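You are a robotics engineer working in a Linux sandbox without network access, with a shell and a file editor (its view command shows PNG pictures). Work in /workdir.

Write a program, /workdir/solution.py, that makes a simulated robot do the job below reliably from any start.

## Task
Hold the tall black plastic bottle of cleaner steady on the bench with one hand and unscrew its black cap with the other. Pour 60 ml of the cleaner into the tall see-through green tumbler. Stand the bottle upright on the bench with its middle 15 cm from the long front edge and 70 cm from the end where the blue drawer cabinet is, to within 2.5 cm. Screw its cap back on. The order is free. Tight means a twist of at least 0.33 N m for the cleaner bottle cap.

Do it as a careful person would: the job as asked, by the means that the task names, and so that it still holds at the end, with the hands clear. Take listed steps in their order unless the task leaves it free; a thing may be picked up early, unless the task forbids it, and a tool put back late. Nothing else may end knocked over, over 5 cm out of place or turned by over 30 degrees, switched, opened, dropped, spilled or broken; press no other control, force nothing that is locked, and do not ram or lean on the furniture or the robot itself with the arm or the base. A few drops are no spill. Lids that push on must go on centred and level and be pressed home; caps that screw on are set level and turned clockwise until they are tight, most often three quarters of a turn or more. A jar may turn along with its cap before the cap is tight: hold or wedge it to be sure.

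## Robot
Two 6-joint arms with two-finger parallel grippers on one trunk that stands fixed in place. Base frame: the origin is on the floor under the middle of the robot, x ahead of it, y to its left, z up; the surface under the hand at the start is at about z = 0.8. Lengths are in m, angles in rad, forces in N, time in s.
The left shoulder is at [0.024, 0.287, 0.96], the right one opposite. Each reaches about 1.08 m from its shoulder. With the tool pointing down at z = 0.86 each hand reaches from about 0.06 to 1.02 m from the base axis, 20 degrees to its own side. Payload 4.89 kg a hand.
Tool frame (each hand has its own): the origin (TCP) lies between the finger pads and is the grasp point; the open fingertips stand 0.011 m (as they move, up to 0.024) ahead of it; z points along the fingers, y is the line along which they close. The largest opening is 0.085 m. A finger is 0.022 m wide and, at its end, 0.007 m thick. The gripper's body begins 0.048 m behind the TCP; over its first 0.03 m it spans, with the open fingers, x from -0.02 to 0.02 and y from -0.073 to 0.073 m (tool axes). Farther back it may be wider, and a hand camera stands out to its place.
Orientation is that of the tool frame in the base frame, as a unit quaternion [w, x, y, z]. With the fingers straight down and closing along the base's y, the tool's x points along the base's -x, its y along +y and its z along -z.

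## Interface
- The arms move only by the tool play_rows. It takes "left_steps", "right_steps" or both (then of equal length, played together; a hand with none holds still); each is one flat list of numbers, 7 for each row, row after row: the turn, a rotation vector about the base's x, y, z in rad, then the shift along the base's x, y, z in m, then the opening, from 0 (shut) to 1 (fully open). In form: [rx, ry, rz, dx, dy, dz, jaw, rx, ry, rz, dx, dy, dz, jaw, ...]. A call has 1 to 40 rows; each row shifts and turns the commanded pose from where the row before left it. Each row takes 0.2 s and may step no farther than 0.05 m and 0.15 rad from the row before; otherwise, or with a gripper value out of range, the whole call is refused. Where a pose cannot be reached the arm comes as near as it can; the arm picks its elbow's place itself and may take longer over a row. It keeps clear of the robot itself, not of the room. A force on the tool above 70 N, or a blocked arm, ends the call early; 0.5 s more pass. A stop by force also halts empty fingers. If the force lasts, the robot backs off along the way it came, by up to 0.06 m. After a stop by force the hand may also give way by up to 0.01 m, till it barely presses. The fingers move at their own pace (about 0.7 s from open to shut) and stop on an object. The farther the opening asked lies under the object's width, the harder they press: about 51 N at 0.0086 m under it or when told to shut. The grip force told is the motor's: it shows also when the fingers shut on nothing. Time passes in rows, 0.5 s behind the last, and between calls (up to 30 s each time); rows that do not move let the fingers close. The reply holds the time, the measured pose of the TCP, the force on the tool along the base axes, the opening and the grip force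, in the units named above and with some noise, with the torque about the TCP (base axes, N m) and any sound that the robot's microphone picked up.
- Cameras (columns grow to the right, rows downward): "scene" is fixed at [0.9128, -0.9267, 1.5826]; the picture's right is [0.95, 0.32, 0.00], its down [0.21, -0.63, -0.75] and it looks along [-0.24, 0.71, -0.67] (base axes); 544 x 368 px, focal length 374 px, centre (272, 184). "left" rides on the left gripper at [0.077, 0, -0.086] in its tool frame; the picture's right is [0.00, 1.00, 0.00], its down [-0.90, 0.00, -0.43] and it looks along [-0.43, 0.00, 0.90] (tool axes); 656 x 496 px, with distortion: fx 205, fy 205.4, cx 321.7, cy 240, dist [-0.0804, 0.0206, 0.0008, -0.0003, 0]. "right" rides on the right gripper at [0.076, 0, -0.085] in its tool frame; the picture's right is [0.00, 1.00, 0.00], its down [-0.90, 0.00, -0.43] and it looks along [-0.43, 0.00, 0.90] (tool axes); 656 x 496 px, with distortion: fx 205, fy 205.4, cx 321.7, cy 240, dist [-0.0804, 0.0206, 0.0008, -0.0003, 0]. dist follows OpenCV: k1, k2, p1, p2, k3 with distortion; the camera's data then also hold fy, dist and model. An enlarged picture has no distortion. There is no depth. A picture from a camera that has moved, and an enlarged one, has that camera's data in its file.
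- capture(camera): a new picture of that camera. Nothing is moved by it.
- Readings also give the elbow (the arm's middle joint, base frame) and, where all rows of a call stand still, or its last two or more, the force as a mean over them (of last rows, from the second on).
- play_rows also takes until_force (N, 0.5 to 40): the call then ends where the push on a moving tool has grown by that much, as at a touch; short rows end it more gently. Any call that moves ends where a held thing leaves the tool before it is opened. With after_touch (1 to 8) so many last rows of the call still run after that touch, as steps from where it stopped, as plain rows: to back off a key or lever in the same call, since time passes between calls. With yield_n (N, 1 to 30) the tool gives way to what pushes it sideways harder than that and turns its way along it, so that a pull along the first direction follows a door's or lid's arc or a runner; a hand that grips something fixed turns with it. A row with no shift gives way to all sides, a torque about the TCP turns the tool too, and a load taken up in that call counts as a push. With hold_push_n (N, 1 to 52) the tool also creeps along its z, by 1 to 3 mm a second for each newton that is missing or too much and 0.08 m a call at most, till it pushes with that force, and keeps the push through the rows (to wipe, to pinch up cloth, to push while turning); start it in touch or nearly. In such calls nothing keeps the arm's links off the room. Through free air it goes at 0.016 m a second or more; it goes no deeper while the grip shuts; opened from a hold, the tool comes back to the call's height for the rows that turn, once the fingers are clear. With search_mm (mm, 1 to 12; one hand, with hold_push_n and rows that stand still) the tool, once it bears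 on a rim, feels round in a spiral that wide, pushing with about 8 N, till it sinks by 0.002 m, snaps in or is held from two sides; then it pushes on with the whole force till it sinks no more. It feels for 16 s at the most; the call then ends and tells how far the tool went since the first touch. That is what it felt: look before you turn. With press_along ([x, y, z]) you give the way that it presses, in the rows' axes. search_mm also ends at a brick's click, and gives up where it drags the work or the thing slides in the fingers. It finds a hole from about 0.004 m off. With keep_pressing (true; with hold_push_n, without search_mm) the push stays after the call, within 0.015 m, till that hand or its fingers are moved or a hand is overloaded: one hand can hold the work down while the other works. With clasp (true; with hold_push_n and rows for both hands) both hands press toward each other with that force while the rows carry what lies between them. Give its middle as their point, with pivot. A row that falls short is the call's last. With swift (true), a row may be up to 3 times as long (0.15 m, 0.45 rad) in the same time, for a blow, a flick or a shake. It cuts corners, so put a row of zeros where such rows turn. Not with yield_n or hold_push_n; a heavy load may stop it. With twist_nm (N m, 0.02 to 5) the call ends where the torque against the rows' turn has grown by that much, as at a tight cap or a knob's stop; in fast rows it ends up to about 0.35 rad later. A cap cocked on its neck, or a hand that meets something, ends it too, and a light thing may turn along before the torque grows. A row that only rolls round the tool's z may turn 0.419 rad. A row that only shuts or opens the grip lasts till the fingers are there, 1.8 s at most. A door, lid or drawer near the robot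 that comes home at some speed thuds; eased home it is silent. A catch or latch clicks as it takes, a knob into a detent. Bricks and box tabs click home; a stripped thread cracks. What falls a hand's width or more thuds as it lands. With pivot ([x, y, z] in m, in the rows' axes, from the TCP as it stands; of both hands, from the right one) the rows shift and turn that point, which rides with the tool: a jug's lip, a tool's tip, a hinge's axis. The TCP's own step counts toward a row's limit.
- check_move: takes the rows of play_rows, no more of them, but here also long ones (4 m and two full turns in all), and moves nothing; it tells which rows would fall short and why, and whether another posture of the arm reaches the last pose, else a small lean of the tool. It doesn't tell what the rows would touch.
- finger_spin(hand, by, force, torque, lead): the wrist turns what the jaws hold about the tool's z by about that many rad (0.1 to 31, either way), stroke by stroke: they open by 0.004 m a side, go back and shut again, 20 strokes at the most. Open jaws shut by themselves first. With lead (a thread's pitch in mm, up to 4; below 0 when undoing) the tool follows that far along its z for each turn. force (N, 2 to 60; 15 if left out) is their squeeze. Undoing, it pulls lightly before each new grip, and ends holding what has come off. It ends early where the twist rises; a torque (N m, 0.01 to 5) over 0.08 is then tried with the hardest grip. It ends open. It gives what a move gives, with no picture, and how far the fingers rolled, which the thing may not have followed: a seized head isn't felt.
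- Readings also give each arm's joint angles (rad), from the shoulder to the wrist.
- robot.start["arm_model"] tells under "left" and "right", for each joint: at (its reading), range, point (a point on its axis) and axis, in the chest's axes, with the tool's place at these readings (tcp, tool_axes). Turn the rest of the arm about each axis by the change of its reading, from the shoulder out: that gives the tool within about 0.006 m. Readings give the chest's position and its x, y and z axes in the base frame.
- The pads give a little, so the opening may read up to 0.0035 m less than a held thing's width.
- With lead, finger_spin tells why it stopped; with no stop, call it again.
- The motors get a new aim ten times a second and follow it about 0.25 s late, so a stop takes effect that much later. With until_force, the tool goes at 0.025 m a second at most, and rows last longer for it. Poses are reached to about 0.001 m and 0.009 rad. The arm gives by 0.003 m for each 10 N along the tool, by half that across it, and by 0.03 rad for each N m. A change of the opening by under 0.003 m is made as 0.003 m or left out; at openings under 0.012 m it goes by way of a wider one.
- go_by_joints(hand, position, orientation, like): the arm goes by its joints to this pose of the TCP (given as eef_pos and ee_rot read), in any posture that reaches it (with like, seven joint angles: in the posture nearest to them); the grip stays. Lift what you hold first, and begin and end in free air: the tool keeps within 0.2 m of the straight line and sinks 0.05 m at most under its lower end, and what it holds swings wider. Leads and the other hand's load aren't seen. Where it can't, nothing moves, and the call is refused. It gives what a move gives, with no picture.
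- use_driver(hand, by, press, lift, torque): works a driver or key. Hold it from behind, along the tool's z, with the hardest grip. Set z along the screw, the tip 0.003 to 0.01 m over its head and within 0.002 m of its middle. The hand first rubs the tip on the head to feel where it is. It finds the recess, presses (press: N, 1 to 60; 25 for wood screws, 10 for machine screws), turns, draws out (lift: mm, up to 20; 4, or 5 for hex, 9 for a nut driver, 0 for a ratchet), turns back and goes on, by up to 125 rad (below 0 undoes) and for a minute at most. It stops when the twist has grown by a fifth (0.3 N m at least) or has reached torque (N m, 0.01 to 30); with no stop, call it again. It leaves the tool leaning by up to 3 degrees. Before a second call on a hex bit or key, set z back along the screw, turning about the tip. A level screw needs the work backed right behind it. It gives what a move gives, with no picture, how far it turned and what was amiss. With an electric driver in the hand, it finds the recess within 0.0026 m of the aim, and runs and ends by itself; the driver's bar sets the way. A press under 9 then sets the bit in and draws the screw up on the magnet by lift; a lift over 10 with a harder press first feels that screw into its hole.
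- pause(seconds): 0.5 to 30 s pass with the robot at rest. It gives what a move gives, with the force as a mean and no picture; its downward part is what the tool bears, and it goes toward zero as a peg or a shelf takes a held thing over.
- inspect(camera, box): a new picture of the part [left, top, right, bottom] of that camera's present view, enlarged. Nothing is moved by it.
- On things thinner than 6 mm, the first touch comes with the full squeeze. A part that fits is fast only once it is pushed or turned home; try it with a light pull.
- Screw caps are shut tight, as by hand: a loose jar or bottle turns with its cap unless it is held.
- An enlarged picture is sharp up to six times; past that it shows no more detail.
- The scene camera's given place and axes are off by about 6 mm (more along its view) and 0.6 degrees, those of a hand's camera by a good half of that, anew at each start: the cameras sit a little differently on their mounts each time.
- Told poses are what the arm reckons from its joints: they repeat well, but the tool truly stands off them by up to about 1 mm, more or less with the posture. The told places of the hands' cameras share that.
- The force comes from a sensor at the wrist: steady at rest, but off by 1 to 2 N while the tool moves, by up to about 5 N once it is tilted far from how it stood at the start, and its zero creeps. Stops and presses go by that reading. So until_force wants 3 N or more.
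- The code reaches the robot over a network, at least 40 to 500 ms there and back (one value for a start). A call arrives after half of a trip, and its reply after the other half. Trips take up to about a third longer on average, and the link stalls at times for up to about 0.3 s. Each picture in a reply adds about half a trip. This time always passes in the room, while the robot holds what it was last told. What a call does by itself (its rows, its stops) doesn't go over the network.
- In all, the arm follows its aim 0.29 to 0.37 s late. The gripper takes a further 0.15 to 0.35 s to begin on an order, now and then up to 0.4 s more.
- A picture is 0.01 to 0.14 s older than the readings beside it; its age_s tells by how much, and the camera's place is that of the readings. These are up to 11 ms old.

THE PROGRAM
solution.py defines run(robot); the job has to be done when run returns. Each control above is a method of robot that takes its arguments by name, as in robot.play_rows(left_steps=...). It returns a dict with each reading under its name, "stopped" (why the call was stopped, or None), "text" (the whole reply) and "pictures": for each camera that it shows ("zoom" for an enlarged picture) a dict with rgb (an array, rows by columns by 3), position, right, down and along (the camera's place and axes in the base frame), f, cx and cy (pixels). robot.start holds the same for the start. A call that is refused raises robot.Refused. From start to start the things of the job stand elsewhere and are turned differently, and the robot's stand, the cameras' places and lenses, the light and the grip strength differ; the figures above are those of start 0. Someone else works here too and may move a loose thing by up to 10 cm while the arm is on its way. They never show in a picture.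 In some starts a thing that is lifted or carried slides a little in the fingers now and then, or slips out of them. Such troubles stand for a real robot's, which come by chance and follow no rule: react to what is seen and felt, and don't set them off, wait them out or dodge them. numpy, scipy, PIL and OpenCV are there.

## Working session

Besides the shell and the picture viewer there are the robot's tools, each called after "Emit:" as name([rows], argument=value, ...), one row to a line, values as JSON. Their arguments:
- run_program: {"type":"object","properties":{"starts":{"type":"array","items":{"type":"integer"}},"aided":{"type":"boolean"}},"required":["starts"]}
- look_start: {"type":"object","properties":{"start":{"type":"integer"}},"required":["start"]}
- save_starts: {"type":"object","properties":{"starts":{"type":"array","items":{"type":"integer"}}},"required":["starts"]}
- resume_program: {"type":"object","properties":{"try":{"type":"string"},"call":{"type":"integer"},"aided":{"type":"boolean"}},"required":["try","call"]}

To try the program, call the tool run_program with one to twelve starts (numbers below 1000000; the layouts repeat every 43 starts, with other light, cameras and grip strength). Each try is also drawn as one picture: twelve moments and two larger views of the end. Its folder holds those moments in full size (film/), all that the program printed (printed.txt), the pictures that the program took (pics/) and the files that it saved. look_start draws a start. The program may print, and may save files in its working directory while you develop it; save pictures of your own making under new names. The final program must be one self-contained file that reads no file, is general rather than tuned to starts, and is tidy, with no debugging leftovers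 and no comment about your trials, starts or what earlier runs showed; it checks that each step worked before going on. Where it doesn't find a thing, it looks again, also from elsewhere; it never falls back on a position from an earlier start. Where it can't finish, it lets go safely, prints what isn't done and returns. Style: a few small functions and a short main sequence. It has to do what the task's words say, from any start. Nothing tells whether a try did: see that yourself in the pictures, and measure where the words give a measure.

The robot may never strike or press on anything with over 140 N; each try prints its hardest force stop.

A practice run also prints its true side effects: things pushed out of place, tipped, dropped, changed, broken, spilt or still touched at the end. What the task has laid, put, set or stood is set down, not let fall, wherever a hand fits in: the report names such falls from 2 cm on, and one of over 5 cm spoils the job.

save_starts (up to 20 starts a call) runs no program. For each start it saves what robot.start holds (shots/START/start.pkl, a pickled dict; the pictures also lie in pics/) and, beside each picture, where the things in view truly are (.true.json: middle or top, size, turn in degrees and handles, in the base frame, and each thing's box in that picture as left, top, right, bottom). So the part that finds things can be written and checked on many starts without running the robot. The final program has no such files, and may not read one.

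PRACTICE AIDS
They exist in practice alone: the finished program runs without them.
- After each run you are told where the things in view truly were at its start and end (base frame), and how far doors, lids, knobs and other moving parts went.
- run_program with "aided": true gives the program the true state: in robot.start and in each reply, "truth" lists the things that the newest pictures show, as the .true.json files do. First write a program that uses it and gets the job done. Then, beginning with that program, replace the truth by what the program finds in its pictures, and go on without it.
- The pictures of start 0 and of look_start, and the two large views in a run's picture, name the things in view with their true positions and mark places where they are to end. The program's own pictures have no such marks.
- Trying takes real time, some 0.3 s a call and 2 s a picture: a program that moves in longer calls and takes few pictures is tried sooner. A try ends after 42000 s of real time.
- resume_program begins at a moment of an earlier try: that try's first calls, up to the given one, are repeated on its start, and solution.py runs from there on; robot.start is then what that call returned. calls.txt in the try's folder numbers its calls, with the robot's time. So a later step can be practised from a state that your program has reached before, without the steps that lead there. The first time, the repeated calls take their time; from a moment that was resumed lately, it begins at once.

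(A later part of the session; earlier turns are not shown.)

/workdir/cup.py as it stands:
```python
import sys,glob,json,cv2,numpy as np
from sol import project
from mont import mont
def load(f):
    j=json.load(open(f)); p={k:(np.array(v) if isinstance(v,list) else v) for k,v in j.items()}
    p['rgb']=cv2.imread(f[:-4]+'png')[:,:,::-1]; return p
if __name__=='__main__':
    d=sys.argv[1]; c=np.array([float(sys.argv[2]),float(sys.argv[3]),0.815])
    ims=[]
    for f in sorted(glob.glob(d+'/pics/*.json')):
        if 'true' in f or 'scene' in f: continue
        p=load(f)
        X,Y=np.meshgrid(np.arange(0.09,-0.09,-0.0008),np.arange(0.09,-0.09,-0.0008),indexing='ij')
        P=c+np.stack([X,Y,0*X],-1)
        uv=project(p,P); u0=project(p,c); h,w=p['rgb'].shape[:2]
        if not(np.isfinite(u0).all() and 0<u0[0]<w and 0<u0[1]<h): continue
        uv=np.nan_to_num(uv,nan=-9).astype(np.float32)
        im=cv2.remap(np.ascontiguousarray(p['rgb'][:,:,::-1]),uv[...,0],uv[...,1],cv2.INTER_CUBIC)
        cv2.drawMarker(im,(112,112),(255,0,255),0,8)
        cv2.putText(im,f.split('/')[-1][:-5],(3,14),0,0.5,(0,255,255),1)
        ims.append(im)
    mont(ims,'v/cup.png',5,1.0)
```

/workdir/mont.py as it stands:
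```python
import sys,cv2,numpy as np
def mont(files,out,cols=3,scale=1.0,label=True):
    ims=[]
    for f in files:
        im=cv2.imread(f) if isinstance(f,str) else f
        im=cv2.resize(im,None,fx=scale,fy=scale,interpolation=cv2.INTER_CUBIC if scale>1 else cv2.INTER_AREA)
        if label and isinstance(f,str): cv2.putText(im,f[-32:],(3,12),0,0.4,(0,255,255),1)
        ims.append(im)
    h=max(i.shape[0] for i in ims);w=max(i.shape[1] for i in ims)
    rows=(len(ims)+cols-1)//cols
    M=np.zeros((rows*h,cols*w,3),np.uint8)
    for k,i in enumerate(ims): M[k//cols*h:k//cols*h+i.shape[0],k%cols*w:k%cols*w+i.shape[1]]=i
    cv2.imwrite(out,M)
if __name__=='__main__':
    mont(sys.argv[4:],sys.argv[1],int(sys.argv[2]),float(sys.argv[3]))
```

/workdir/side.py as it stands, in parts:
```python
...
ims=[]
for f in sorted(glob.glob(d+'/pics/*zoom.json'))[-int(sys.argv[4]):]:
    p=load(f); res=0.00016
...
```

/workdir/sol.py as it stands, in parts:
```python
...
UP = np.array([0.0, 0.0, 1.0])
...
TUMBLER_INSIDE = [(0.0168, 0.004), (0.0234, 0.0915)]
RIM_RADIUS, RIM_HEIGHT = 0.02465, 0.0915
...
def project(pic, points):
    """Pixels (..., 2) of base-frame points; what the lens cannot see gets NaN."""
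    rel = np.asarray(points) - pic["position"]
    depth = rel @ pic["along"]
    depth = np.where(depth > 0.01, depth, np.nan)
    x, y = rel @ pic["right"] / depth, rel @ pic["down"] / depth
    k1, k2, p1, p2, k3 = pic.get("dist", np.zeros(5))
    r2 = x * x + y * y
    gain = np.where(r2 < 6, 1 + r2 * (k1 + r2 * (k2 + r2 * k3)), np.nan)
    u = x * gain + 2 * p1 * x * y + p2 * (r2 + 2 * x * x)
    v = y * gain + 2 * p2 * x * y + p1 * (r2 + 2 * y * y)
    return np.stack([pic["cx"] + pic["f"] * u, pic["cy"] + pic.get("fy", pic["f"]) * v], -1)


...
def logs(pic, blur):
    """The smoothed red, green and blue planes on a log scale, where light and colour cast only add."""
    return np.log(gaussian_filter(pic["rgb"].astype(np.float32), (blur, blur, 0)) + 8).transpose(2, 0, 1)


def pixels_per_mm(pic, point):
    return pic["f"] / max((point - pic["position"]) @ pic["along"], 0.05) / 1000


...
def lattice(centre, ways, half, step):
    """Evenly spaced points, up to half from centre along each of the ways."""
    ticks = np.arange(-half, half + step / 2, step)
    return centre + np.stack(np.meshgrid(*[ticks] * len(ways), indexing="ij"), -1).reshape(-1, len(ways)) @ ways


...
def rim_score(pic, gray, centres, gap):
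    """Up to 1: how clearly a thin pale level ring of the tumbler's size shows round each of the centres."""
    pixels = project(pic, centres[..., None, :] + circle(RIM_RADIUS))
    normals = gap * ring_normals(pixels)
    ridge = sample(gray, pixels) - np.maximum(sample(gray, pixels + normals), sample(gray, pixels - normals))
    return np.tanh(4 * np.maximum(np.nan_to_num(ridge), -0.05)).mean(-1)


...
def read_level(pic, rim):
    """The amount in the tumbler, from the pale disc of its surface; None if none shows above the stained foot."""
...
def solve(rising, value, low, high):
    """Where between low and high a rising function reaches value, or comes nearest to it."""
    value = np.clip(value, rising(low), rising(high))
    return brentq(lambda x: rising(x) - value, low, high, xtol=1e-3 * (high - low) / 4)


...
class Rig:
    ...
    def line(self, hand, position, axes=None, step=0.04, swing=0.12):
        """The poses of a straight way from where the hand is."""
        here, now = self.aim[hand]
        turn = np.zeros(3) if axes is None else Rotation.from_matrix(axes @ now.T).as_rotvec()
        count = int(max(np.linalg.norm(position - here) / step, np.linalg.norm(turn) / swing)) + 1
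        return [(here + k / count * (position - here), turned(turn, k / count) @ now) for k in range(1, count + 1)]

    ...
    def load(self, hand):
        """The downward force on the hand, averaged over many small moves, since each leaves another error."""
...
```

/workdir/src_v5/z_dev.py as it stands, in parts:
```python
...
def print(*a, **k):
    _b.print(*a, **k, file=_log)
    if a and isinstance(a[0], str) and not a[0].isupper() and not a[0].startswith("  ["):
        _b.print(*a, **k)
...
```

Emit:
run_program(starts=[102,103,105,106,107,108,109,111,112,113,115,116])

```text
start 102: the program ran to its end; ended at 345 s after 148 calls; force stops 0; side effects: none; picture: runs/048_start102/film.png
truly, at the start (base frame, m): cleaner bottle middle [0.551, -0.019, 0.882], turned -149.0 degrees; rinse tumbler middle [0.947, 0.118, 0.846], turned -90.0 degrees; front bench strip top [0.53, -0.05, 0.8], turned -90.0 degrees; cleaner bottle cap middle [0.551, -0.019, 0.962], turned -149.0 degrees
truly, at the end (base frame, m): cleaner bottle middle [0.537, -0.153, 0.882], turned -151.0 degrees; rinse tumbler middle [0.947, 0.118, 0.846], turned -90.0 degrees; front bench strip top [0.53, -0.05, 0.8], turned -90.0 degrees; cleaner bottle cap middle [0.537, -0.153, 0.962], turned -167.0 degrees; airbrush handle middle [0.757, 0.024, 0.806], turned -6.0 degrees; big cleaning brush middle [0.789, -0.13, 0.804], turned -4.0 degrees; airbrush body middle [0.806, 0.003, 0.808], turned 101.0 degrees; air valve middle [0.786, 0.069, 0.806], turned 51.0 degrees; small plastic cup middle [0.817, -0.052, 0.816], turned -90.0 degrees; paper towel middle [0.825, -0.032, 0.803], its own corners [[0.7, 0.106, 0.8], [0.697, -0.148, 0.8], [0.949, -0.177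, 0.8], [0.944, 0.09, 0.833]], 100% lying open; needle guide middle [0.829, 0.061, 0.803], turned -174.0 degrees; wooden clay tool middle [0.824, -0.199, 0.805], turned -94.0 degrees; blue paintbrush middle [0.839, -0.136, 0.803], turned -58.0 degrees; steel pick middle [0.831, -0.217, 0.803], turned -85.0 degrees; sculpting spatula middle [0.839, -0.228, 0.802], turned -84.0 degrees; needle case middle [0.834, 0.144, 0.808], turned 69.0 degrees
truly, parts that move: turntable plate turns from 0 (shut) to 360 (open) degrees: 0 at the start, 0 to 0 on the way, 0 at the end; regulator knob turns from 0 (shut) to 280 (open) degrees: 0 at the start, 0 to 0 on the way, 0 at the end; spray trigger slides from 0 (shut) to 3 (open) mm: -0 at the start, -0 to -0 on the way, -0 at the end; pliers handle turns from 0 (shut) to 28 (open) degrees: -0 at the start, -0 to -0 on the way, -0 at the end
Poured 62 ml.
Done.

start 103: the program ran to its end; ended at 354 s after 148 calls; force stops 0; side effects: none; picture: runs/048_start103/film.png
truly, at the start (base frame, m): cleaner bottle middle [0.502, 0.035, 0.882], turned -148.0 degrees; rinse tumbler middle [0.847, 0.168, 0.846], turned -90.0 degrees; front bench strip top [0.43, 0.0, 0.8], turned -90.0 degrees; cleaner bottle cap middle [0.502, 0.035, 0.962], turned -148.0 degrees; spout cap middle [0.818, -0.315, 0.931], turned -90.0 degrees; air valve middle [0.686, 0.119, 0.806], turned 51.0 degrees; airbrush handle middle [0.657, 0.074, 0.806], turned -6.0 degrees; wooden clay tool middle [0.724, -0.149, 0.805], turned -94.0 degrees; needle case middle [0.734, 0.194, 0.808], turned 69.0 degrees; small cleaning brush middle [0.674, -0.067, 0.803], turned -51.0 degrees; steel pick middle [0.731, -0.167,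 0.803], turned -85.0 degrees; big cleaning brush middle [0.689, -0.08, 0.804], turned -4.0 degrees; sculpting spatula middle [0.739, -0.178, 0.802], turned -84.0 degrees; spring guide middle [0.706, 0.102, 0.805], turned 9.0 degrees; pliers handle middle [0.754, -0.198, 0.806], turned to -0.0 degrees (shut 0.0, open 28.0); needle guide middle [0.729, 0.111, 0.803], turned -174.0 degrees
truly, at the end (base frame, m): cleaner bottle middle [0.443, -0.099, 0.882], turned -166.0 degrees; rinse tumbler middle [0.847, 0.168, 0.846], turned -90.0 degrees; front bench strip top [0.43, 0.0, 0.8], turned -90.0 degrees; cleaner bottle cap middle [0.443, -0.099, 0.962], turned 171.0 degrees; airbrush handle middle [0.657, 0.074, 0.806], turned -6.0 degrees; big cleaning brush middle [0.689, -0.08, 0.804], turned -4.0 degrees; small cleaning brush middle [0.674, -0.067, 0.803], turned -51.0 degrees; airbrush body middle [0.706, 0.053, 0.808], turned 101.0 degrees; air valve middle [0.686, 0.119, 0.806], turned 51.0 degrees; small plastic cup middle [0.717, -0.002, 0.816], turned -90.0 degrees; paper towel middle [0.725, 0.018, 0.803], its own corners [[0.6, 0.156, 0.8], [0.597, -0.098, 0.8], [0.849, -0.127, 0.8], [0.844, 0.14, 0.833]], 100% lying open; needle guide middle [0.729, 0.111, 0.803], turned -174.0 degrees; wooden clay tool middle [0.724, -0.149, 0.805], turned -94.0 degrees; blue paintbrush middle [0.739, -0.086, 0.803], turned -58.0 degrees; steel pick middle [0.731, -0.167, 0.803], turned -85.0 degrees; sculpting spatula middle [0.739, -0.178, 0.802], turned -84.0 degrees
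truly, parts that move: pliers handle turns from 0 (shut) to 28 (open) degrees: -0 at the start, -0 to -0 on the way, -0 at the end; turntable plate turns from 0 (shut) to 360 (open) degrees: 0 at the start, 0 to 0 on the way, 0 at the end; spray trigger slides from 0 (shut) to 3 (open) mm: -0 at the start, -0 to -0 on the way, -0 at the end; regulator knob turns from 0 (shut) to 280 (open) degrees: 0 at the start, 0 to 0 on the way, 0 at the end; compressor power key slides from 0 (shut) to 2 (open) mm: -0 at the start, -0 to -0 on the way, -0 at the end
Poured 60 ml.
Done.

start 105: the program ran to its end; ended at 329 s after 148 calls; force stops 0; side effects: none; picture: runs/048_start105/film.png
truly, at the start (base frame, m): cleaner bottle middle [0.6, -0.11, 0.882], turned -57.0 degrees; rinse tumbler middle [0.997, 0.019, 0.846], turned -90.0 degrees; front bench strip top [0.58, -0.15, 0.8], turned -90.0 degrees; cleaner bottle cap middle [0.6, -0.11, 0.962], turned -57.0 degrees
truly, at the end (base frame, m): cleaner bottle middle [0.587, -0.251, 0.882], turned -57.0 degrees; rinse tumbler middle [0.997, 0.019, 0.846], turned -90.0 degrees; front bench strip top [0.58, -0.15, 0.8], turned -90.0 degrees; cleaner bottle cap middle [0.587, -0.251, 0.962], turned -55.0 degrees; airbrush handle middle [0.807, -0.076, 0.806], turned -6.0 degrees; big cleaning brush middle [0.839, -0.23, 0.804], turned -4.0 degrees; small cleaning brush middle [0.824, -0.217, 0.803], turned -51.0 degrees; airbrush body middle [0.856, -0.097, 0.808], turned 101.0 degrees; air valve middle [0.836, -0.031, 0.806], turned 51.0 degrees; small plastic cup middle [0.867, -0.152, 0.816], turned -90.0 degrees; paper towel middle [0.875, -0.131, 0.803], its own corners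 [[0.75, 0.006, 0.8], [0.747, -0.248, 0.8], [0.999, -0.277, 0.8], [0.994, -0.01, 0.833]], 100% lying open; needle guide middle [0.879, -0.039, 0.803], turned -174.0 degrees; wooden clay tool middle [0.874, -0.299, 0.805], turned -94.0 degrees; blue paintbrush middle [0.889, -0.236, 0.803], turned -58.0 degrees; steel pick middle [0.881, -0.317, 0.803], turned -85.0 degrees; sculpting spatula middle [0.889, -0.327, 0.802], turned -84.0 degrees
truly, parts that move: turntable plate turns from 0 (shut) to 360 (open) degrees: 0 at the start, 0 to 0 on the way, 0 at the end; spray trigger slides from 0 (shut) to 3 (open) mm: -0 at the start, -0 to -0 on the way, -0 at the end; pliers handle turns from 0 (shut) to 28 (open) degrees: -0 at the start, -0 to -0 on the way, -0 at the end
Poured 59 ml.
Done.

start 106: the program ran to its end; ended at 344 s after 148 calls; force stops 0; side effects: none; picture: runs/048_start106/film.png
truly, at the start (base frame, m): cleaner bottle middle [0.57, -0.102, 0.882], turned -74.0 degrees; rinse tumbler middle [0.947, 0.018, 0.846], turned -90.0 degrees; front bench strip top [0.53, -0.15, 0.8], turned -90.0 degrees; cleaner bottle cap middle [0.57, -0.102, 0.962], turned -74.0 degrees; spout cap middle [0.918, -0.465, 0.931], turned -90.0 degrees
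truly, at the end (base frame, m): cleaner bottle middle [0.542, -0.25, 0.882], turned -73.0 degrees; rinse tumbler middle [0.947, 0.018, 0.846], turned -90.0 degrees; front bench strip top [0.53, -0.15, 0.8], turned -90.0 degrees; cleaner bottle cap middle [0.542, -0.25, 0.962], turned -92.0 degrees; airbrush handle middle [0.757, -0.076, 0.806], turned -6.0 degrees; big cleaning brush middle [0.789, -0.23, 0.804], turned -4.0 degrees; airbrush body middle [0.806, -0.097, 0.808], turned 101.0 degrees; air valve middle [0.786, -0.031, 0.806], turned 51.0 degrees; small plastic cup middle [0.817, -0.152, 0.816], turned -90.0 degrees; paper towel middle [0.825, -0.132, 0.803], its own corners [[0.7, 0.006, 0.8], [0.697, -0.248, 0.8], [0.949, -0.277, 0.8], [0.944, -0.01, 0.833]], 100% lying open; needle guide middle [0.829, -0.039, 0.803], turned -174.0 degrees; wooden clay tool middle [0.824, -0.299, 0.805], turned -94.0 degrees; blue paintbrush middle [0.839, -0.236, 0.803], turned -58.0 degrees; steel pick middle [0.831, -0.317, 0.803], turned -85.0 degrees; sculpting spatula middle [0.839, -0.328, 0.802], turned -84.0 degrees; needle case middle [0.834, 0.044, 0.808], turned 69.0 degrees
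truly, parts that move: turntable plate turns from 0 (shut) to 360 (open) degrees: 0 at the start, 0 to 0 on the way, 0 at the end; spray trigger slides from 0 (shut) to 3 (open) mm: -0 at the start, -0 to -0 on the way, -0 at the end; regulator knob turns from 0 (shut) to 280 (open) degrees: 0 at the start, 0 to 0 on the way, 0 at the end; compressor power key slides from 0 (shut) to 2 (open) mm: -0 at the start, -0 to -0 on the way, -0 at the end; pliers handle turns from 0 (shut) to 28 (open) degrees: -0 at the start, -0 to -0 on the way, -0 at the end
Poured 62 ml.
Done.

start 107: the program ran to its end; ended at 310 s after 148 calls; force stops 0; side effects: none; picture: runs/048_start107/film.png
truly, at the start (base frame, m): cleaner bottle middle [0.504, 0.068, 0.882], turned 155.0 degrees; rinse tumbler middle [0.897, 0.168, 0.846], turned -90.0 degrees; front bench strip top [0.48, 0.0, 0.8], turned -90.0 degrees; cleaner bottle cap middle [0.504, 0.068, 0.962], turned 155.0 degrees; spray trigger middle [0.775, 0.6, 0.897], slid to -0.0 (shut 0.0, open 0.003); whole airbrush middle [0.765, 0.6, 0.877], turned -90.0 degrees; green paint jar cap middle [0.897, 0.236, 0.872], turned -15.0 degrees; needle case middle [0.784, 0.194, 0.808], turned 69.0 degrees; blue paint bottle cap middle [0.915, 0.345, 0.865], turned -90.0 degrees; regulator knob middle [0.941, 0.55, 0.984], turned to 0.0 degrees (shut 0.0, open 280.0); teal paint bottle cap middle [0.939, 0.211, 0.897], turned -90.0 degrees; air valve middle [0.736, 0.119, 0.806], turned 51.0 degrees; blue paint bottle middle [0.915, 0.345, 0.834], turned -90.0 degrees; red paint bottle cap middle [0.945, 0.295, 0.865], turned -90.0 degrees; air hose middle [0.745, 0.597, 0.813]; green paint jar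 middle [0.897, 0.236, 0.837], turned -15.0 degrees
truly, at the end (base frame, m): cleaner bottle middle [0.49, -0.095, 0.882], turned 157.0 degrees; rinse tumbler middle [0.897, 0.168, 0.846], turned -90.0 degrees; front bench strip top [0.48, 0.0, 0.8], turned -90.0 degrees; cleaner bottle cap middle [0.49, -0.095, 0.962], turned 138.0 degrees; airbrush handle middle [0.707, 0.074, 0.806], turned -6.0 degrees; big cleaning brush middle [0.739, -0.08, 0.804], turned -4.0 degrees; small cleaning brush middle [0.724, -0.067, 0.803], turned -51.0 degrees; airbrush body middle [0.756, 0.053, 0.808], turned 101.0 degrees; air valve middle [0.736, 0.119, 0.806], turned 51.0 degrees; small plastic cup middle [0.767, -0.002, 0.816], turned -90.0 degrees; spring guide middle [0.756, 0.102, 0.805], turned 9.0 degrees; paper towel middle [0.775, 0.018, 0.803], its own corners [[0.65, 0.156, 0.8], [0.647, -0.098, 0.8], [0.899, -0.127, 0.8], [0.894, 0.14, 0.833]], 100% lying open; needle guide middle [0.779, 0.111, 0.803], turned -174.0 degrees; wooden clay tool middle [0.774, -0.149, 0.805], turned -94.0 degrees; blue paintbrush middle [0.789, -0.086, 0.803], turned -58.0 degrees; steel pick middle [0.781, -0.167, 0.803], turned -85.0 degrees
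truly, parts that move: spray trigger slides from 0 (shut) to 3 (open) mm: -0 at the start, -0 to -0 on the way, -0 at the end; regulator knob turns from 0 (shut) to 280 (open) degrees: 0 at the start, 0 to 0 on the way, 0 at the end; turntable plate turns from 0 (shut) to 360 (open) degrees: 0 at the start, 0 to 0 on the way, 0 at the end; pliers handle turns from 0 (shut) to 28 (open) degrees: -0 at the start, -0 to -0 on the way, -0 at the end
Poured 58 ml.
Done.

start 108: the program ran to its end; ended at 344 s after 148 calls; force stops 0; side effects: none; picture: runs/048_start108/film.png
truly, at the start (base frame, m): cleaner bottle middle [0.45, -0.04, 0.882], turned 36.0 degrees; rinse tumbler middle [0.847, 0.069, 0.846], turned -90.0 degrees; front bench strip top [0.43, -0.1, 0.8], turned -90.0 degrees; cleaner bottle cap middle [0.45, -0.04, 0.962], turned 36.0 degrees
truly, at the end (base frame, m): cleaner bottle middle [0.436, -0.199, 0.882], turned 50.0 degrees; rinse tumbler middle [0.847, 0.069, 0.846], turned -90.0 degrees; front bench strip top [0.43, -0.1, 0.8], turned -90.0 degrees; cleaner bottle cap middle [0.436, -0.199, 0.962], turned 34.0 degrees; airbrush handle middle [0.657, -0.026, 0.806], turned -6.0 degrees; big cleaning brush middle [0.689, -0.18, 0.804], turned -4.0 degrees; small cleaning brush middle [0.674, -0.167, 0.803], turned -51.0 degrees; airbrush body middle [0.706, -0.047, 0.808], turned 101.0 degrees; air valve middle [0.686, 0.019, 0.806], turned 51.0 degrees; small plastic cup middle [0.717, -0.102, 0.816], turned -90.0 degrees; paper towel middle [0.725, -0.081, 0.803], its own corners [[0.6, 0.056, 0.8], [0.597, -0.198, 0.8], [0.849, -0.227, 0.8], [0.844, 0.04, 0.833]], 100% lying open; needle guide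 middle [0.729, 0.011, 0.803], turned -174.0 degrees; wooden clay tool middle [0.724, -0.249, 0.805], turned -94.0 degrees; blue paintbrush middle [0.739, -0.186, 0.803], turned -58.0 degrees; steel pick middle [0.731, -0.267, 0.803], turned -85.0 degrees; sculpting spatula middle [0.739, -0.277, 0.802], turned -84.0 degrees
truly, parts that move: turntable plate turns from 0 (shut) to 360 (open) degrees: 0 at the start, 0 to 0 on the way, 0 at the end; spray trigger slides from 0 (shut) to 3 (open) mm: -0 at the start, -0 to -0 on the way, -0 at the end; regulator knob turns from 0 (shut) to 280 (open) degrees: 0 at the start, 0 to 0 on the way, 0 at the end; drain lever turns from 0 (shut) to 90 (open) degrees: -0 at the start, -0 to -0 on the way, -0 at the end; compressor power key slides from 0 (shut) to 2 (open) mm: -0 at the start, -0 to -0 on the way, -0 at the end; pliers handle turns from 0 (shut) to 28 (open) degrees: -0 at the start, -0 to -0 on the way, -0 at the end
Poured 60 ml.
Done.

start 109: the program ran to its end; ended at 356 s after 166 calls; force stops 0; side effects: none; picture: runs/048_start109/film.png
truly, at the start (base frame, m): cleaner bottle middle [0.532, 0.094, 0.882], turned 96.0 degrees; rinse tumbler middle [0.947, 0.219, 0.846], turned -90.0 degrees; front bench strip top [0.53, 0.05, 0.8], turned -90.0 degrees; cleaner bottle cap middle [0.532, 0.094, 0.962], turned 96.0 degrees; wooden clay tool middle [0.824, -0.099, 0.805], turned -94.0 degrees; sculpting spatula middle [0.839, -0.127, 0.802], turned -84.0 degrees; airbrush handle middle [0.757, 0.124, 0.806], turned -6.0 degrees; steel pick middle [0.831, -0.117, 0.803], turned -85.0 degrees; spout cap middle [0.918, -0.265, 0.931], turned -90.0 degrees
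truly, at the end (base frame, m): cleaner bottle middle [0.539, -0.051, 0.882], turned 86.0 degrees; rinse tumbler middle [0.947, 0.219, 0.846], turned -90.0 degrees; front bench strip top [0.53, 0.05, 0.8], turned -90.0 degrees; cleaner bottle cap middle [0.539, -0.051, 0.962], turned 79.0 degrees; airbrush handle middle [0.757, 0.124, 0.806], turned -6.0 degrees; big cleaning brush middle [0.789, -0.03, 0.804], turned -4.0 degrees; small cleaning brush middle [0.774, -0.017, 0.803], turned -51.0 degrees; airbrush body middle [0.806, 0.103, 0.808], turned 101.0 degrees; air valve middle [0.786, 0.169, 0.806], turned 51.0 degrees; small plastic cup middle [0.817, 0.048, 0.816], turned -90.0 degrees; paper towel middle [0.825, 0.069, 0.803], its own corners [[0.7, 0.206, 0.8], [0.697, -0.048, 0.8], [0.949, -0.077, 0.8], [0.944, 0.19, 0.833]], 100% lying open; needle guide middle [0.829, 0.161, 0.803], turned -174.0 degrees; wooden clay tool middle [0.824, -0.099, 0.805], turned -94.0 degrees; blue paintbrush middle [0.839, -0.036, 0.803], turned -58.0 degrees; steel pick middle [0.831, -0.117, 0.803], turned -85.0 degrees; sculpting spatula middle [0.839, -0.127, 0.802], turned -84.0 degrees
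truly, parts that move: turntable plate turns from 0 (shut) to 360 (open) degrees: 0 at the start, 0 to 0 on the way, 0 at the end; spray trigger slides from 0 (shut) to 3 (open) mm: -0 at the start, -0 to -0 on the way, -0 at the end; regulator knob turns from 0 (shut) to 280 (open) degrees: 0 at the start, 0 to 0 on the way, 0 at the end; pliers handle turns from 0 (shut) to 28 (open) degrees: -0 at the start, -0 to -0 on the way, -0 at the end
Trouble: the level in the tumbler cannot be read.
Not done: pouring 60 ml.

start 111: the program ran to its end; ended at 346 s after 152 calls; force stops 0; side effects: none; picture: runs/048_start111/film.png
truly, at the start (base frame, m): cleaner bottle middle [0.53, -0.058, 0.882], turned -133.0 degrees; rinse tumbler middle [0.897, 0.068, 0.846], turned -90.0 degrees; front bench strip top [0.48, -0.1, 0.8], turned -90.0 degrees; spout cap middle [0.868, -0.415, 0.931], turned -90.0 degrees; cleaner bottle cap middle [0.53, -0.058, 0.962], turned -133.0 degrees; wash bottle middle [0.905, -0.415, 0.885], turned -90.0 degrees; soft side of the wash bottle middle [0.905, -0.452, 0.866], slid to -0.0 (shut 0.0, open 0.005); pliers handle middle [0.804, -0.298, 0.806], turned to -0.0 degrees (shut 0.0, open 28.0); pliers middle [0.797, -0.314, 0.805], turned -73.0 degrees; sculpting spatula middle [0.789, -0.278, 0.802], turned -84.0 degrees; wooden clay tool middle [0.774, -0.249, 0.805], turned -94.0 degrees; steel pick middle [0.781, -0.267, 0.803], turned -85.0 degrees; unsanded toy head middle [0.9, -0.555, 0.89], turned -80.0 degrees; blank toy head middle [0.73, -0.735, 0.914], turned -90.0 degrees; small cleaning brush middle [0.724, -0.167, 0.803], turned -51.0 degrees; paper scrap middle [0.885, -0.32, 0.804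], its own corners [[0.881, -0.305, 0.8], [0.881, -0.338, 0.8], [0.899, -0.345, 0.8], [0.895, -0.31, 0.8]], 100% lying open
truly, at the end (base frame, m): cleaner bottle middle [0.488, -0.201, 0.882], turned -132.0 degrees; rinse tumbler middle [0.897, 0.068, 0.846], turned -90.0 degrees; front bench strip top [0.48, -0.1, 0.8], turned -90.0 degrees; cleaner bottle cap middle [0.488, -0.201, 0.962], turned -144.0 degrees; airbrush handle middle [0.707, -0.026, 0.806], turned -6.0 degrees; big cleaning brush middle [0.739, -0.18, 0.804], turned -4.0 degrees; small cleaning brush middle [0.724, -0.167, 0.803], turned -51.0 degrees; airbrush body middle [0.756, -0.047, 0.808], turned 101.0 degrees; air valve middle [0.736, 0.019, 0.806], turned 51.0 degrees; small plastic cup middle [0.767, -0.102, 0.816], turned -90.0 degrees; paper towel middle [0.775, -0.082, 0.803], its own corners [[0.65, 0.056, 0.8], [0.647, -0.198, 0.8], [0.899, -0.227, 0.8], [0.894, 0.04, 0.833]], 100% lying open; needle guide middle [0.779, 0.011, 0.803], turned -174.0 degrees; wooden clay tool middle [0.774, -0.249, 0.805], turned -94.0 degrees; blue paintbrush middle [0.789, -0.186, 0.803], turned -58.0 degrees; steel pick middle [0.781, -0.267, 0.803], turned -85.0 degrees; sculpting spatula middle [0.789, -0.278, 0.802], turned -84.0 degrees
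truly, parts that move: soft side of the wash bottle slides from 0 (shut) to 5 (open) mm: -0 at the start, -0 to -0 on the way, -0 at the end; pliers handle turns from 0 (shut) to 28 (open) degrees: -0 at the start, -0 to -0 on the way, -0 at the end; turntable plate turns from 0 (shut) to 360 (open) degrees: 0 at the start, 0 to 0 on the way, 0 at the end; spray trigger slides from 0 (shut) to 3 (open) mm: -0 at the start, -0 to -0 on the way, -0 at the end; regulator knob turns from 0 (shut) to 280 (open) degrees: 0 at the start, 0 to 0 on the way, 0 at the end; compressor power key slides from 0 (shut) to 2 (open) mm: -0 at the start, -0 to -0 on the way, -0 at the end; drain lever turns from 0 (shut) to 90 (open) degrees: -0 at the start, -0 to -0 on the way, -0 at the end
Poured 67 ml.
Done.

start 112: the program ran to its end; ended at 312 s after 147 calls; force stops 0; side effects: none; picture: runs/048_start112/film.png
truly, at the start (base frame, m): cleaner bottle middle [0.474, -0.005, 0.882], turned -35.0 degrees; rinse tumbler middle [0.847, 0.118, 0.846], turned -90.0 degrees; front bench strip top [0.43, -0.05, 0.8], turned -90.0 degrees; cleaner bottle cap middle [0.474, -0.005, 0.962], turned -35.0 degrees; spout cap middle [0.818, -0.365, 0.931], turned -90.0 degrees; wooden clay tool middle [0.724, -0.199, 0.805], turned -94.0 degrees; sculpting spatula middle [0.739, -0.228, 0.802], turned -84.0 degrees; steel pick middle [0.731, -0.217, 0.803], turned -85.0 degrees; small cleaning brush middle [0.674, -0.117, 0.803], turned -51.0 degrees; big cleaning brush middle [0.689, -0.13, 0.804], turned -4.0 degrees; pliers handle middle [0.754, -0.248, 0.806], turned to -0.0 degrees (shut 0.0, open 28.0); pliers middle [0.747, -0.264, 0.805], turned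 -73.0 degrees; needle case middle [0.734, 0.144, 0.808], turned 69.0 degrees; small plastic cup middle [0.717, -0.052, 0.816], turned -90.0 degrees; blue paintbrush middle [0.739, -0.136, 0.803], turned -58.0 degrees; air valve middle [0.686, 0.069, 0.806], turned 51.0 degrees
truly, at the end (base frame, m): cleaner bottle middle [0.427, -0.15, 0.882], turned -21.0 degrees; rinse tumbler middle [0.847, 0.118, 0.846], turned -90.0 degrees; front bench strip top [0.43, -0.05, 0.8], turned -90.0 degrees; cleaner bottle cap middle [0.427, -0.15, 0.962], turned -47.0 degrees; airbrush handle middle [0.657, 0.024, 0.806], turned -6.0 degrees; big cleaning brush middle [0.689, -0.13, 0.804], turned -4.0 degrees; small cleaning brush middle [0.674, -0.117, 0.803], turned -51.0 degrees; airbrush body middle [0.706, 0.003, 0.808], turned 101.0 degrees; air valve middle [0.686, 0.069, 0.806], turned 51.0 degrees; small plastic cup middle [0.717, -0.052, 0.816], turned -90.0 degrees; paper towel middle [0.725, -0.032, 0.803], its own corners [[0.6, 0.106, 0.8], [0.597, -0.148, 0.8], [0.849, -0.177, 0.8], [0.844, 0.09, 0.833]], 100% lying open; needle guide middle [0.729, 0.061, 0.803], turned -174.0 degrees; wooden clay tool middle [0.724, -0.199, 0.805], turned -94.0 degrees; blue paintbrush middle [0.739, -0.136, 0.803], turned -58.0 degrees; steel pick middle [0.731, -0.217, 0.803], turned -85.0 degrees; sculpting spatula middle [0.739, -0.228, 0.802], turned -84.0 degrees
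truly, parts that move: pliers handle turns from 0 (shut) to 28 (open) degrees: -0 at the start, -0 to -0 on the way, -0 at the end; turntable plate turns from 0 (shut) to 360 (open) degrees: 0 at the start, 0 to 0 on the way, 0 at the end; spray trigger slides from 0 (shut) to 3 (open) mm: -0 at the start, -0 to -0 on the way, -0 at the end; regulator knob turns from 0 (shut) to 280 (open) degrees: 0 at the start, 0 to 0 on the way, 0 at the end; drain lever turns from 0 (shut) to 90 (open) degrees: -0 at the start, -0 to -0 on the way, -0 at the end; compressor power key slides from 0 (shut) to 2 (open) mm: -0 at the start, -0 to -0 on the way, -0 at the end
Poured 58 ml.
Done.

start 113: the program ran to its end; ended at 349 s after 148 calls; force stops 0; side effects: none; picture: runs/048_start113/film.png
truly, at the start (base frame, m): cleaner bottle middle [0.498, -0.048, 0.882], turned 179.0 degrees; rinse tumbler middle [0.847, 0.068, 0.846], turned -90.0 degrees; front bench strip top [0.43, -0.1, 0.8], turned -90.0 degrees; cleaner bottle cap middle [0.498, -0.048, 0.962], turned 179.0 degrees; needle case middle [0.734, 0.094, 0.808], turned 69.0 degrees; air valve middle [0.686, 0.019, 0.806], turned 51.0 degrees; airbrush handle middle [0.657, -0.026, 0.806], turned -6.0 degrees; spring guide middle [0.706, 0.002, 0.805], turned 9.0 degrees; wooden clay tool middle [0.724, -0.249, 0.805], turned -94.0 degrees; green paint jar cap middle [0.847, 0.136, 0.872], turned -15.0 degrees; big cleaning brush middle [0.689, -0.18, 0.804], turned -4.0 degrees; small cleaning brush middle [0.674, -0.167, 0.803], turned -51.0 degrees; needle guide middle [0.729, 0.011, 0.803], turned -174.0 degrees; steel pick middle [0.731, -0.267, 0.803], turned -85.0 degrees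; airbrush body middle [0.706, -0.047, 0.808], turned 101.0 degrees; sculpting spatula middle [0.739, -0.278, 0.802], turned -84.0 degrees
truly, at the end (base frame, m): cleaner bottle middle [0.434, -0.199, 0.882], turned -171.0 degrees; rinse tumbler middle [0.847, 0.068, 0.846], turned -90.0 degrees; front bench strip top [0.43, -0.1, 0.8], turned -90.0 degrees; cleaner bottle cap middle [0.434, -0.199, 0.962], turned 169.0 degrees; airbrush handle middle [0.657, -0.026, 0.806], turned -6.0 degrees; big cleaning brush middle [0.689, -0.18, 0.804], turned -4.0 degrees; small cleaning brush middle [0.674, -0.167, 0.803], turned -51.0 degrees; airbrush body middle [0.706, -0.047, 0.808], turned 101.0 degrees; air valve middle [0.686, 0.019, 0.806], turned 51.0 degrees; small plastic cup middle [0.717, -0.102, 0.816], turned -90.0 degrees; paper towel middle [0.725, -0.082, 0.803], its own corners [[0.6, 0.056, 0.8], [0.597, -0.198, 0.8], [0.849, -0.227, 0.8], [0.844, 0.04, 0.833]], 100% lying open; needle guide middle [0.729, 0.011, 0.803], turned -174.0 degrees; wooden clay tool middle [0.724, -0.249, 0.805], turned -94.0 degrees; blue paintbrush middle [0.739, -0.186, 0.803], turned -58.0 degrees; steel pick middle [0.731, -0.267, 0.803], turned -85.0 degrees; sculpting spatula middle [0.739, -0.278, 0.802], turned -84.0 degrees
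truly, parts that move: turntable plate turns from 0 (shut) to 360 (open) degrees: 0 at the start, 0 to 0 on the way, 0 at the end; spray trigger slides from 0 (shut) to 3 (open) mm: -0 at the start, -0 to -0 on the way, -0 at the end; regulator knob turns from 0 (shut) to 280 (open) degrees: 0 at the start, 0 to 0 on the way, 0 at the end; drain lever turns from 0 (shut) to 90 (open) degrees: -0 at the start, -0 to -0 on the way, -0 at the end; compressor power key slides from 0 (shut) to 2 (open) mm: -0 at the start, -0 to -0 on the way, -0 at the end; pliers handle turns from 0 (shut) to 28 (open) degrees: -0 at the start, -0 to -0 on the way, -0 at the end
Poured 60 ml.
Done.

start 115: the program ran to its end; ended at 328 s after 148 calls; force stops 0; side effects: none; picture: runs/048_start115/film.png
truly, at the start (base frame, m): cleaner bottle middle [0.542, 0.003, 0.882], turned -90.0 degrees; rinse tumbler middle [0.897, 0.118, 0.846], turned -90.0 degrees; front bench strip top [0.48, -0.05, 0.8], turned -90.0 degrees; cleaner bottle cap middle [0.542, 0.003, 0.962], turned -90.0 degrees; spray trigger middle [0.775, 0.55, 0.897], slid to -0.0 (shut 0.0, open 0.003)
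truly, at the end (base frame, m): cleaner bottle middle [0.483, -0.158, 0.882], turned -93.0 degrees; rinse tumbler middle [0.897, 0.118, 0.846], turned -90.0 degrees; front bench strip top [0.48, -0.05, 0.8], turned -90.0 degrees; cleaner bottle cap middle [0.483, -0.158, 0.962], turned -105.0 degrees; airbrush handle middle [0.707, 0.024, 0.806], turned -6.0 degrees; big cleaning brush middle [0.739, -0.13, 0.804], turned -4.0 degrees; small cleaning brush middle [0.724, -0.117, 0.803], turned -51.0 degrees; airbrush body middle [0.756, 0.003, 0.808], turned 101.0 degrees; small plastic cup middle [0.767, -0.052, 0.816], turned -90.0 degrees; air valve middle [0.736, 0.069, 0.806], turned 51.0 degrees; paper towel middle [0.775, -0.032, 0.803], its own corners [[0.65, 0.106, 0.8], [0.647, -0.148, 0.8], [0.899, -0.177, 0.8], [0.894, 0.09, 0.833]], 100% lying open; wooden clay tool middle [0.774, -0.199, 0.805], turned -94.0 degrees; needle guide middle [0.779, 0.061, 0.803], turned -174.0 degrees; blue paintbrush middle [0.789, -0.136, 0.803], turned -58.0 degrees; steel pick middle [0.781, -0.217, 0.803], turned -85.0 degrees; sculpting spatula middle [0.789, -0.228, 0.802], turned -84.0 degrees
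truly, parts that move: spray trigger slides from 0 (shut) to 3 (open) mm: -0 at the start, -0 to -0 on the way, -0 at the end; turntable plate turns from 0 (shut) to 360 (open) degrees: 0 at the start, 0 to 0 on the way, 0 at the end; regulator knob turns from 0 (shut) to 280 (open) degrees: 0 at the start, 0 to 0 on the way, 0 at the end; drain lever turns from 0 (shut) to 90 (open) degrees: -0 at the start, -0 to -0 on the way, -0 at the end; compressor power key slides from 0 (shut) to 2 (open) mm: -0 at the start, -0 to -0 on the way, -0 at the end; pliers handle turns from 0 (shut) to 28 (open) degrees: -0 at the start, -0 to -0 on the way, -0 at the end
Poured 60 ml.
Done.

start 116: the program ran to its end; ended at 315 s after 148 calls; force stops 0; side effects: none; picture: runs/048_start116/film.png
truly, at the start (base frame, m): cleaner bottle middle [0.504, -0.102, 0.882], turned 132.0 degrees; rinse tumbler middle [0.847, 0.019, 0.846], turned -90.0 degrees; front bench strip top [0.43, -0.15, 0.8], turned -90.0 degrees; cleaner bottle cap middle [0.504, -0.102, 0.962], turned 132.0 degrees; spout cap middle [0.818, -0.465, 0.931], turned -90.0 degrees; needle case middle [0.734, 0.045, 0.808], turned 69.0 degrees; air valve middle [0.686, -0.031, 0.806], turned 51.0 degrees; wash bottle middle [0.855, -0.465, 0.885], turned -90.0 degrees; sculpting spatula middle [0.739, -0.327, 0.802], turned -84.0 degrees; pliers handle middle [0.754, -0.348, 0.806], turned to -0.0 degrees (shut 0.0, open 28.0); wooden clay tool middle [0.724, -0.299, 0.805], turned -94.0 degrees; pliers middle [0.747, -0.363, 0.805], turned -73.0 degrees; steel pick middle [0.731, -0.317, 0.803], turned -85.0 degrees; airbrush handle middle [0.657, -0.076, 0.806], turned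 -6.0 degrees; green paint jar cap middle [0.847, 0.086, 0.872], turned -15.0 degrees; spring guide middle [0.706, -0.047, 0.805], turned 9.0 degrees
truly, at the end (base frame, m): cleaner bottle middle [0.429, -0.253, 0.882], turned 123.0 degrees; rinse tumbler middle [0.847, 0.019, 0.846], turned -90.0 degrees; front bench strip top [0.43, -0.15, 0.8], turned -90.0 degrees; cleaner bottle cap middle [0.429, -0.253, 0.962], turned 134.0 degrees; airbrush handle middle [0.657, -0.076, 0.806], turned -6.0 degrees; big cleaning brush middle [0.689, -0.23, 0.804], turned -4.0 degrees; small cleaning brush middle [0.674, -0.217, 0.803], turned -51.0 degrees; airbrush body middle [0.706, -0.097, 0.808], turned 101.0 degrees; air valve middle [0.686, -0.031, 0.806], turned 51.0 degrees; small plastic cup middle [0.717, -0.152, 0.816], turned -90.0 degrees; spring guide middle [0.706, -0.047, 0.805], turned 9.0 degrees; paper towel middle [0.725, -0.131, 0.803], its own corners [[0.6, 0.006, 0.8], [0.597, -0.248, 0.8], [0.849, -0.277, 0.8], [0.844, -0.01, 0.833]], 100% lying open; wooden clay tool middle [0.724, -0.299, 0.805], turned -94.0 degrees; needle guide middle [0.729, -0.039, 0.803], turned -174.0 degrees; blue paintbrush middle [0.739, -0.236, 0.803], turned -58.0 degrees; steel pick middle [0.731, -0.317, 0.803], turned -85.0 degrees
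truly, parts that move: pliers handle turns from 0 (shut) to 28 (open) degrees: -0 at the start, -0 to -0 on the way, -0 at the end; turntable plate turns from 0 (shut) to 360 (open) degrees: 0 at the start, 0 to 0 on the way, 0 at the end; spray trigger slides from 0 (shut) to 3 (open) mm: -0 at the start, -0 to -0 on the way, -0 at the end; regulator knob turns from 0 (shut) to 280 (open) degrees: 0 at the start, 0 to 0 on the way, 0 at the end; compressor power key slides from 0 (shut) to 2 (open) mm: -0 at the start, -0 to -0 on the way, -0 at the end; drain lever turns from 0 (shut) to 90 (open) degrees: -0 at the start, -0 to -0 on the way, -0 at the end
Poured 60 ml.
Done.
```

```bash
cd /workdir; cat > lv3.py <<'E'
"""lv3.py out run:rimx,rimy ... : ALL gauge pictures of runs, rectified"""
import sys,glob,io,contextlib
from sol import *
from cup import load
from mont import mont
def gauges(d,rim0):
    return [(f,p) for f,p in ((f,load(f)) for f in sorted(glob.glob(d+'/pics/*zoom.json'))) if abs(p['right'][2])>0.8 and np.linalg.norm(p['position']-rim0)>0.22]
def draw(p,rim,label):
    dd=rim-p['position'];dd[2]=0;dd/=np.linalg.norm(dd);rr=np.array([dd[1],-dd[0],0])
    res=0.00028
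    U,Z=np.meshgrid(np.arange(-0.03,0.032,res),np.arange(0.012,-0.105,-res))
    uv=project(p,rim+U[...,None]*rr+Z[...,None]*UP).astype(np.float32)
    im=cv2.remap(np.ascontiguousarray(p['rgb'][:,:,::-1]),uv[...,0],uv[...,1],cv2.INTER_CUBIC)
    im=(255*(im/255.)**0.7).astype(np.uint8)
    for v in (10,20,30,40,50,60,70):
        dep=solve(millilitres,v,0.005,0.085); z=dep+TUMBLER_INSIDE[0][1]-RIM_HEIGHT
        y=int((0.012-z)/res)
        for x0 in (0,im.shape[1]-16): cv2.line(im,(x0,y),(x0+16,y),(0,255,255) if v==60 else (0,0,255),1)
    cv2.putText(im,label,(3,410),0,0.5,(255,255,255),2)
    return im
def wide(p,rim):
    sc=pixels_per_mm(p,rim); ac=np.cross(UP,rim-p['position'])
    rims=lattice(rim,[ac/np.linalg.norm(ac),UP],0.01,0.00025)
    S=rim_score(p,logs(p,0.3*sc).mean(0),rims,1.3*sc); return rims[S.argmax()],S.max()
if __name__=='__main__':
  ims=[]
  for a in sys.argv[2:]:
    d,xy=a.split(':'); rim0=np.array([*map(float,xy.split(',')),0.8915])
    for f,p in gauges(d,rim0):
        rim,S=wide(p,rim0)
        o=io.StringIO()
        with contextlib.redirect_stdout(o): ml=read_level(p,rim)
        w=o.getvalue().split()
        print(f[-26:],round(S,2),np.round((rim-rim0)*1000,1),w[1][:5],w[2][:4])
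        ims.append(draw(p,rim,f"{d.split('start')[-1]}/{f[-13:-10]}: {w[1][:4]} {w[2][:4]}"))
  mont(ims,sys.argv[1],min(7,len(ims)),1.0)
E
R=runs/048_start; python3 lv3.py v/a.png ${R}109:.947,.219 ${R}111:.897,.068; sed -n '98,136p' ${R}109/calls.txt | tr '\n' ';'; echo; sed -n '98,126p' ${R}111/calls.txt | tr '\n' ';'
```

```text
tart109/pics/125_zoom.json 0.33 [ 1.4  2.4 -0.2] 26.95 0.13
tart109/pics/129_zoom.json 0.23 [ 1.5  2.6 -0.2] 35.21 0.08
tart109/pics/144_zoom.json 0.3 [ 1.5  2.6 -0.2] 51.60 0.37
tart109/pics/158_zoom.json 0.3 [ 1.5  2.6 -0.2] 59.33 0.35
tart109/pics/161_zoom.json 0.23 [ 1.8  3.  -0.2] 59.33 0.28
tart111/pics/130_zoom.json 0.27 [-2.8 -4.8  4.5] 31.72 0.33
tart111/pics/133_zoom.json 0.23 [-2.6 -4.6  4.2] 32.87 0.40
tart111/pics/148_zoom.json 0.27 [-2.5 -4.3  4.8] 67.11 0.68
98 172.3 s play_rows;99 177.3 s play_rows;100 180.9 s pause;101 184.1 s play_rows;102 187.6 s pause;103 187.7 s inspect;104 189.4 s play_rows;105 193.0 s pause;106 193.0 s inspect;107 194.7 s play_rows;108 200.3 s play_rows;109 200.4 s inspect;110 201.0 s inspect;111 202.7 s play_rows;112 202.8 s inspect;113 203.3 s inspect;114 205.0 s play_rows;115 210.1 s play_rows;116 213.6 s pause;117 216.8 s play_rows;118 220.4 s pause;119 220.5 s inspect;120 224.6 s play_rows;121 224.6 s inspect;122 225.2 s inspect;123 226.9 s play_rows;124 226.9 s inspect;125 227.5 s inspect;126 229.2 s play_rows;127 232.7 s play_rows;128 236.2 s pause;129 239.4 s play_rows;130 243.0 s pause;131 243.0 s inspect;132 244.7 s play_rows;133 248.3 s pause;134 248.3 s inspect;135 250.0 s play_rows;136 251.0 s play_rows;
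98 184.7 s inspect;99 185.4 s inspect;100 187.2 s play_rows;101 192.4 s play_rows;102 196.1 s pause;103 199.4 s play_rows;104 203.1 s pause;105 203.4 s inspect;106 205.2 s play_rows;107 208.9 s pause;108 209.2 s inspect;109 211.0 s play_rows;110 216.9 s play_rows;111 217.2 s inspect;112 218.0 s inspect;113 219.8 s play_rows;114 220.1 s inspect;115 220.8 s inspect;116 222.7 s play_rows;117 227.7 s play_rows;118 231.4 s pause;119 234.7 s play_rows;120 238.4 s pause;121 238.7 s inspect;122 239.9 s play_rows;123 243.0 s play_rows;124 249.5 s play_rows;125 258.4 s play_rows;126 260.1 s play_rows;
```

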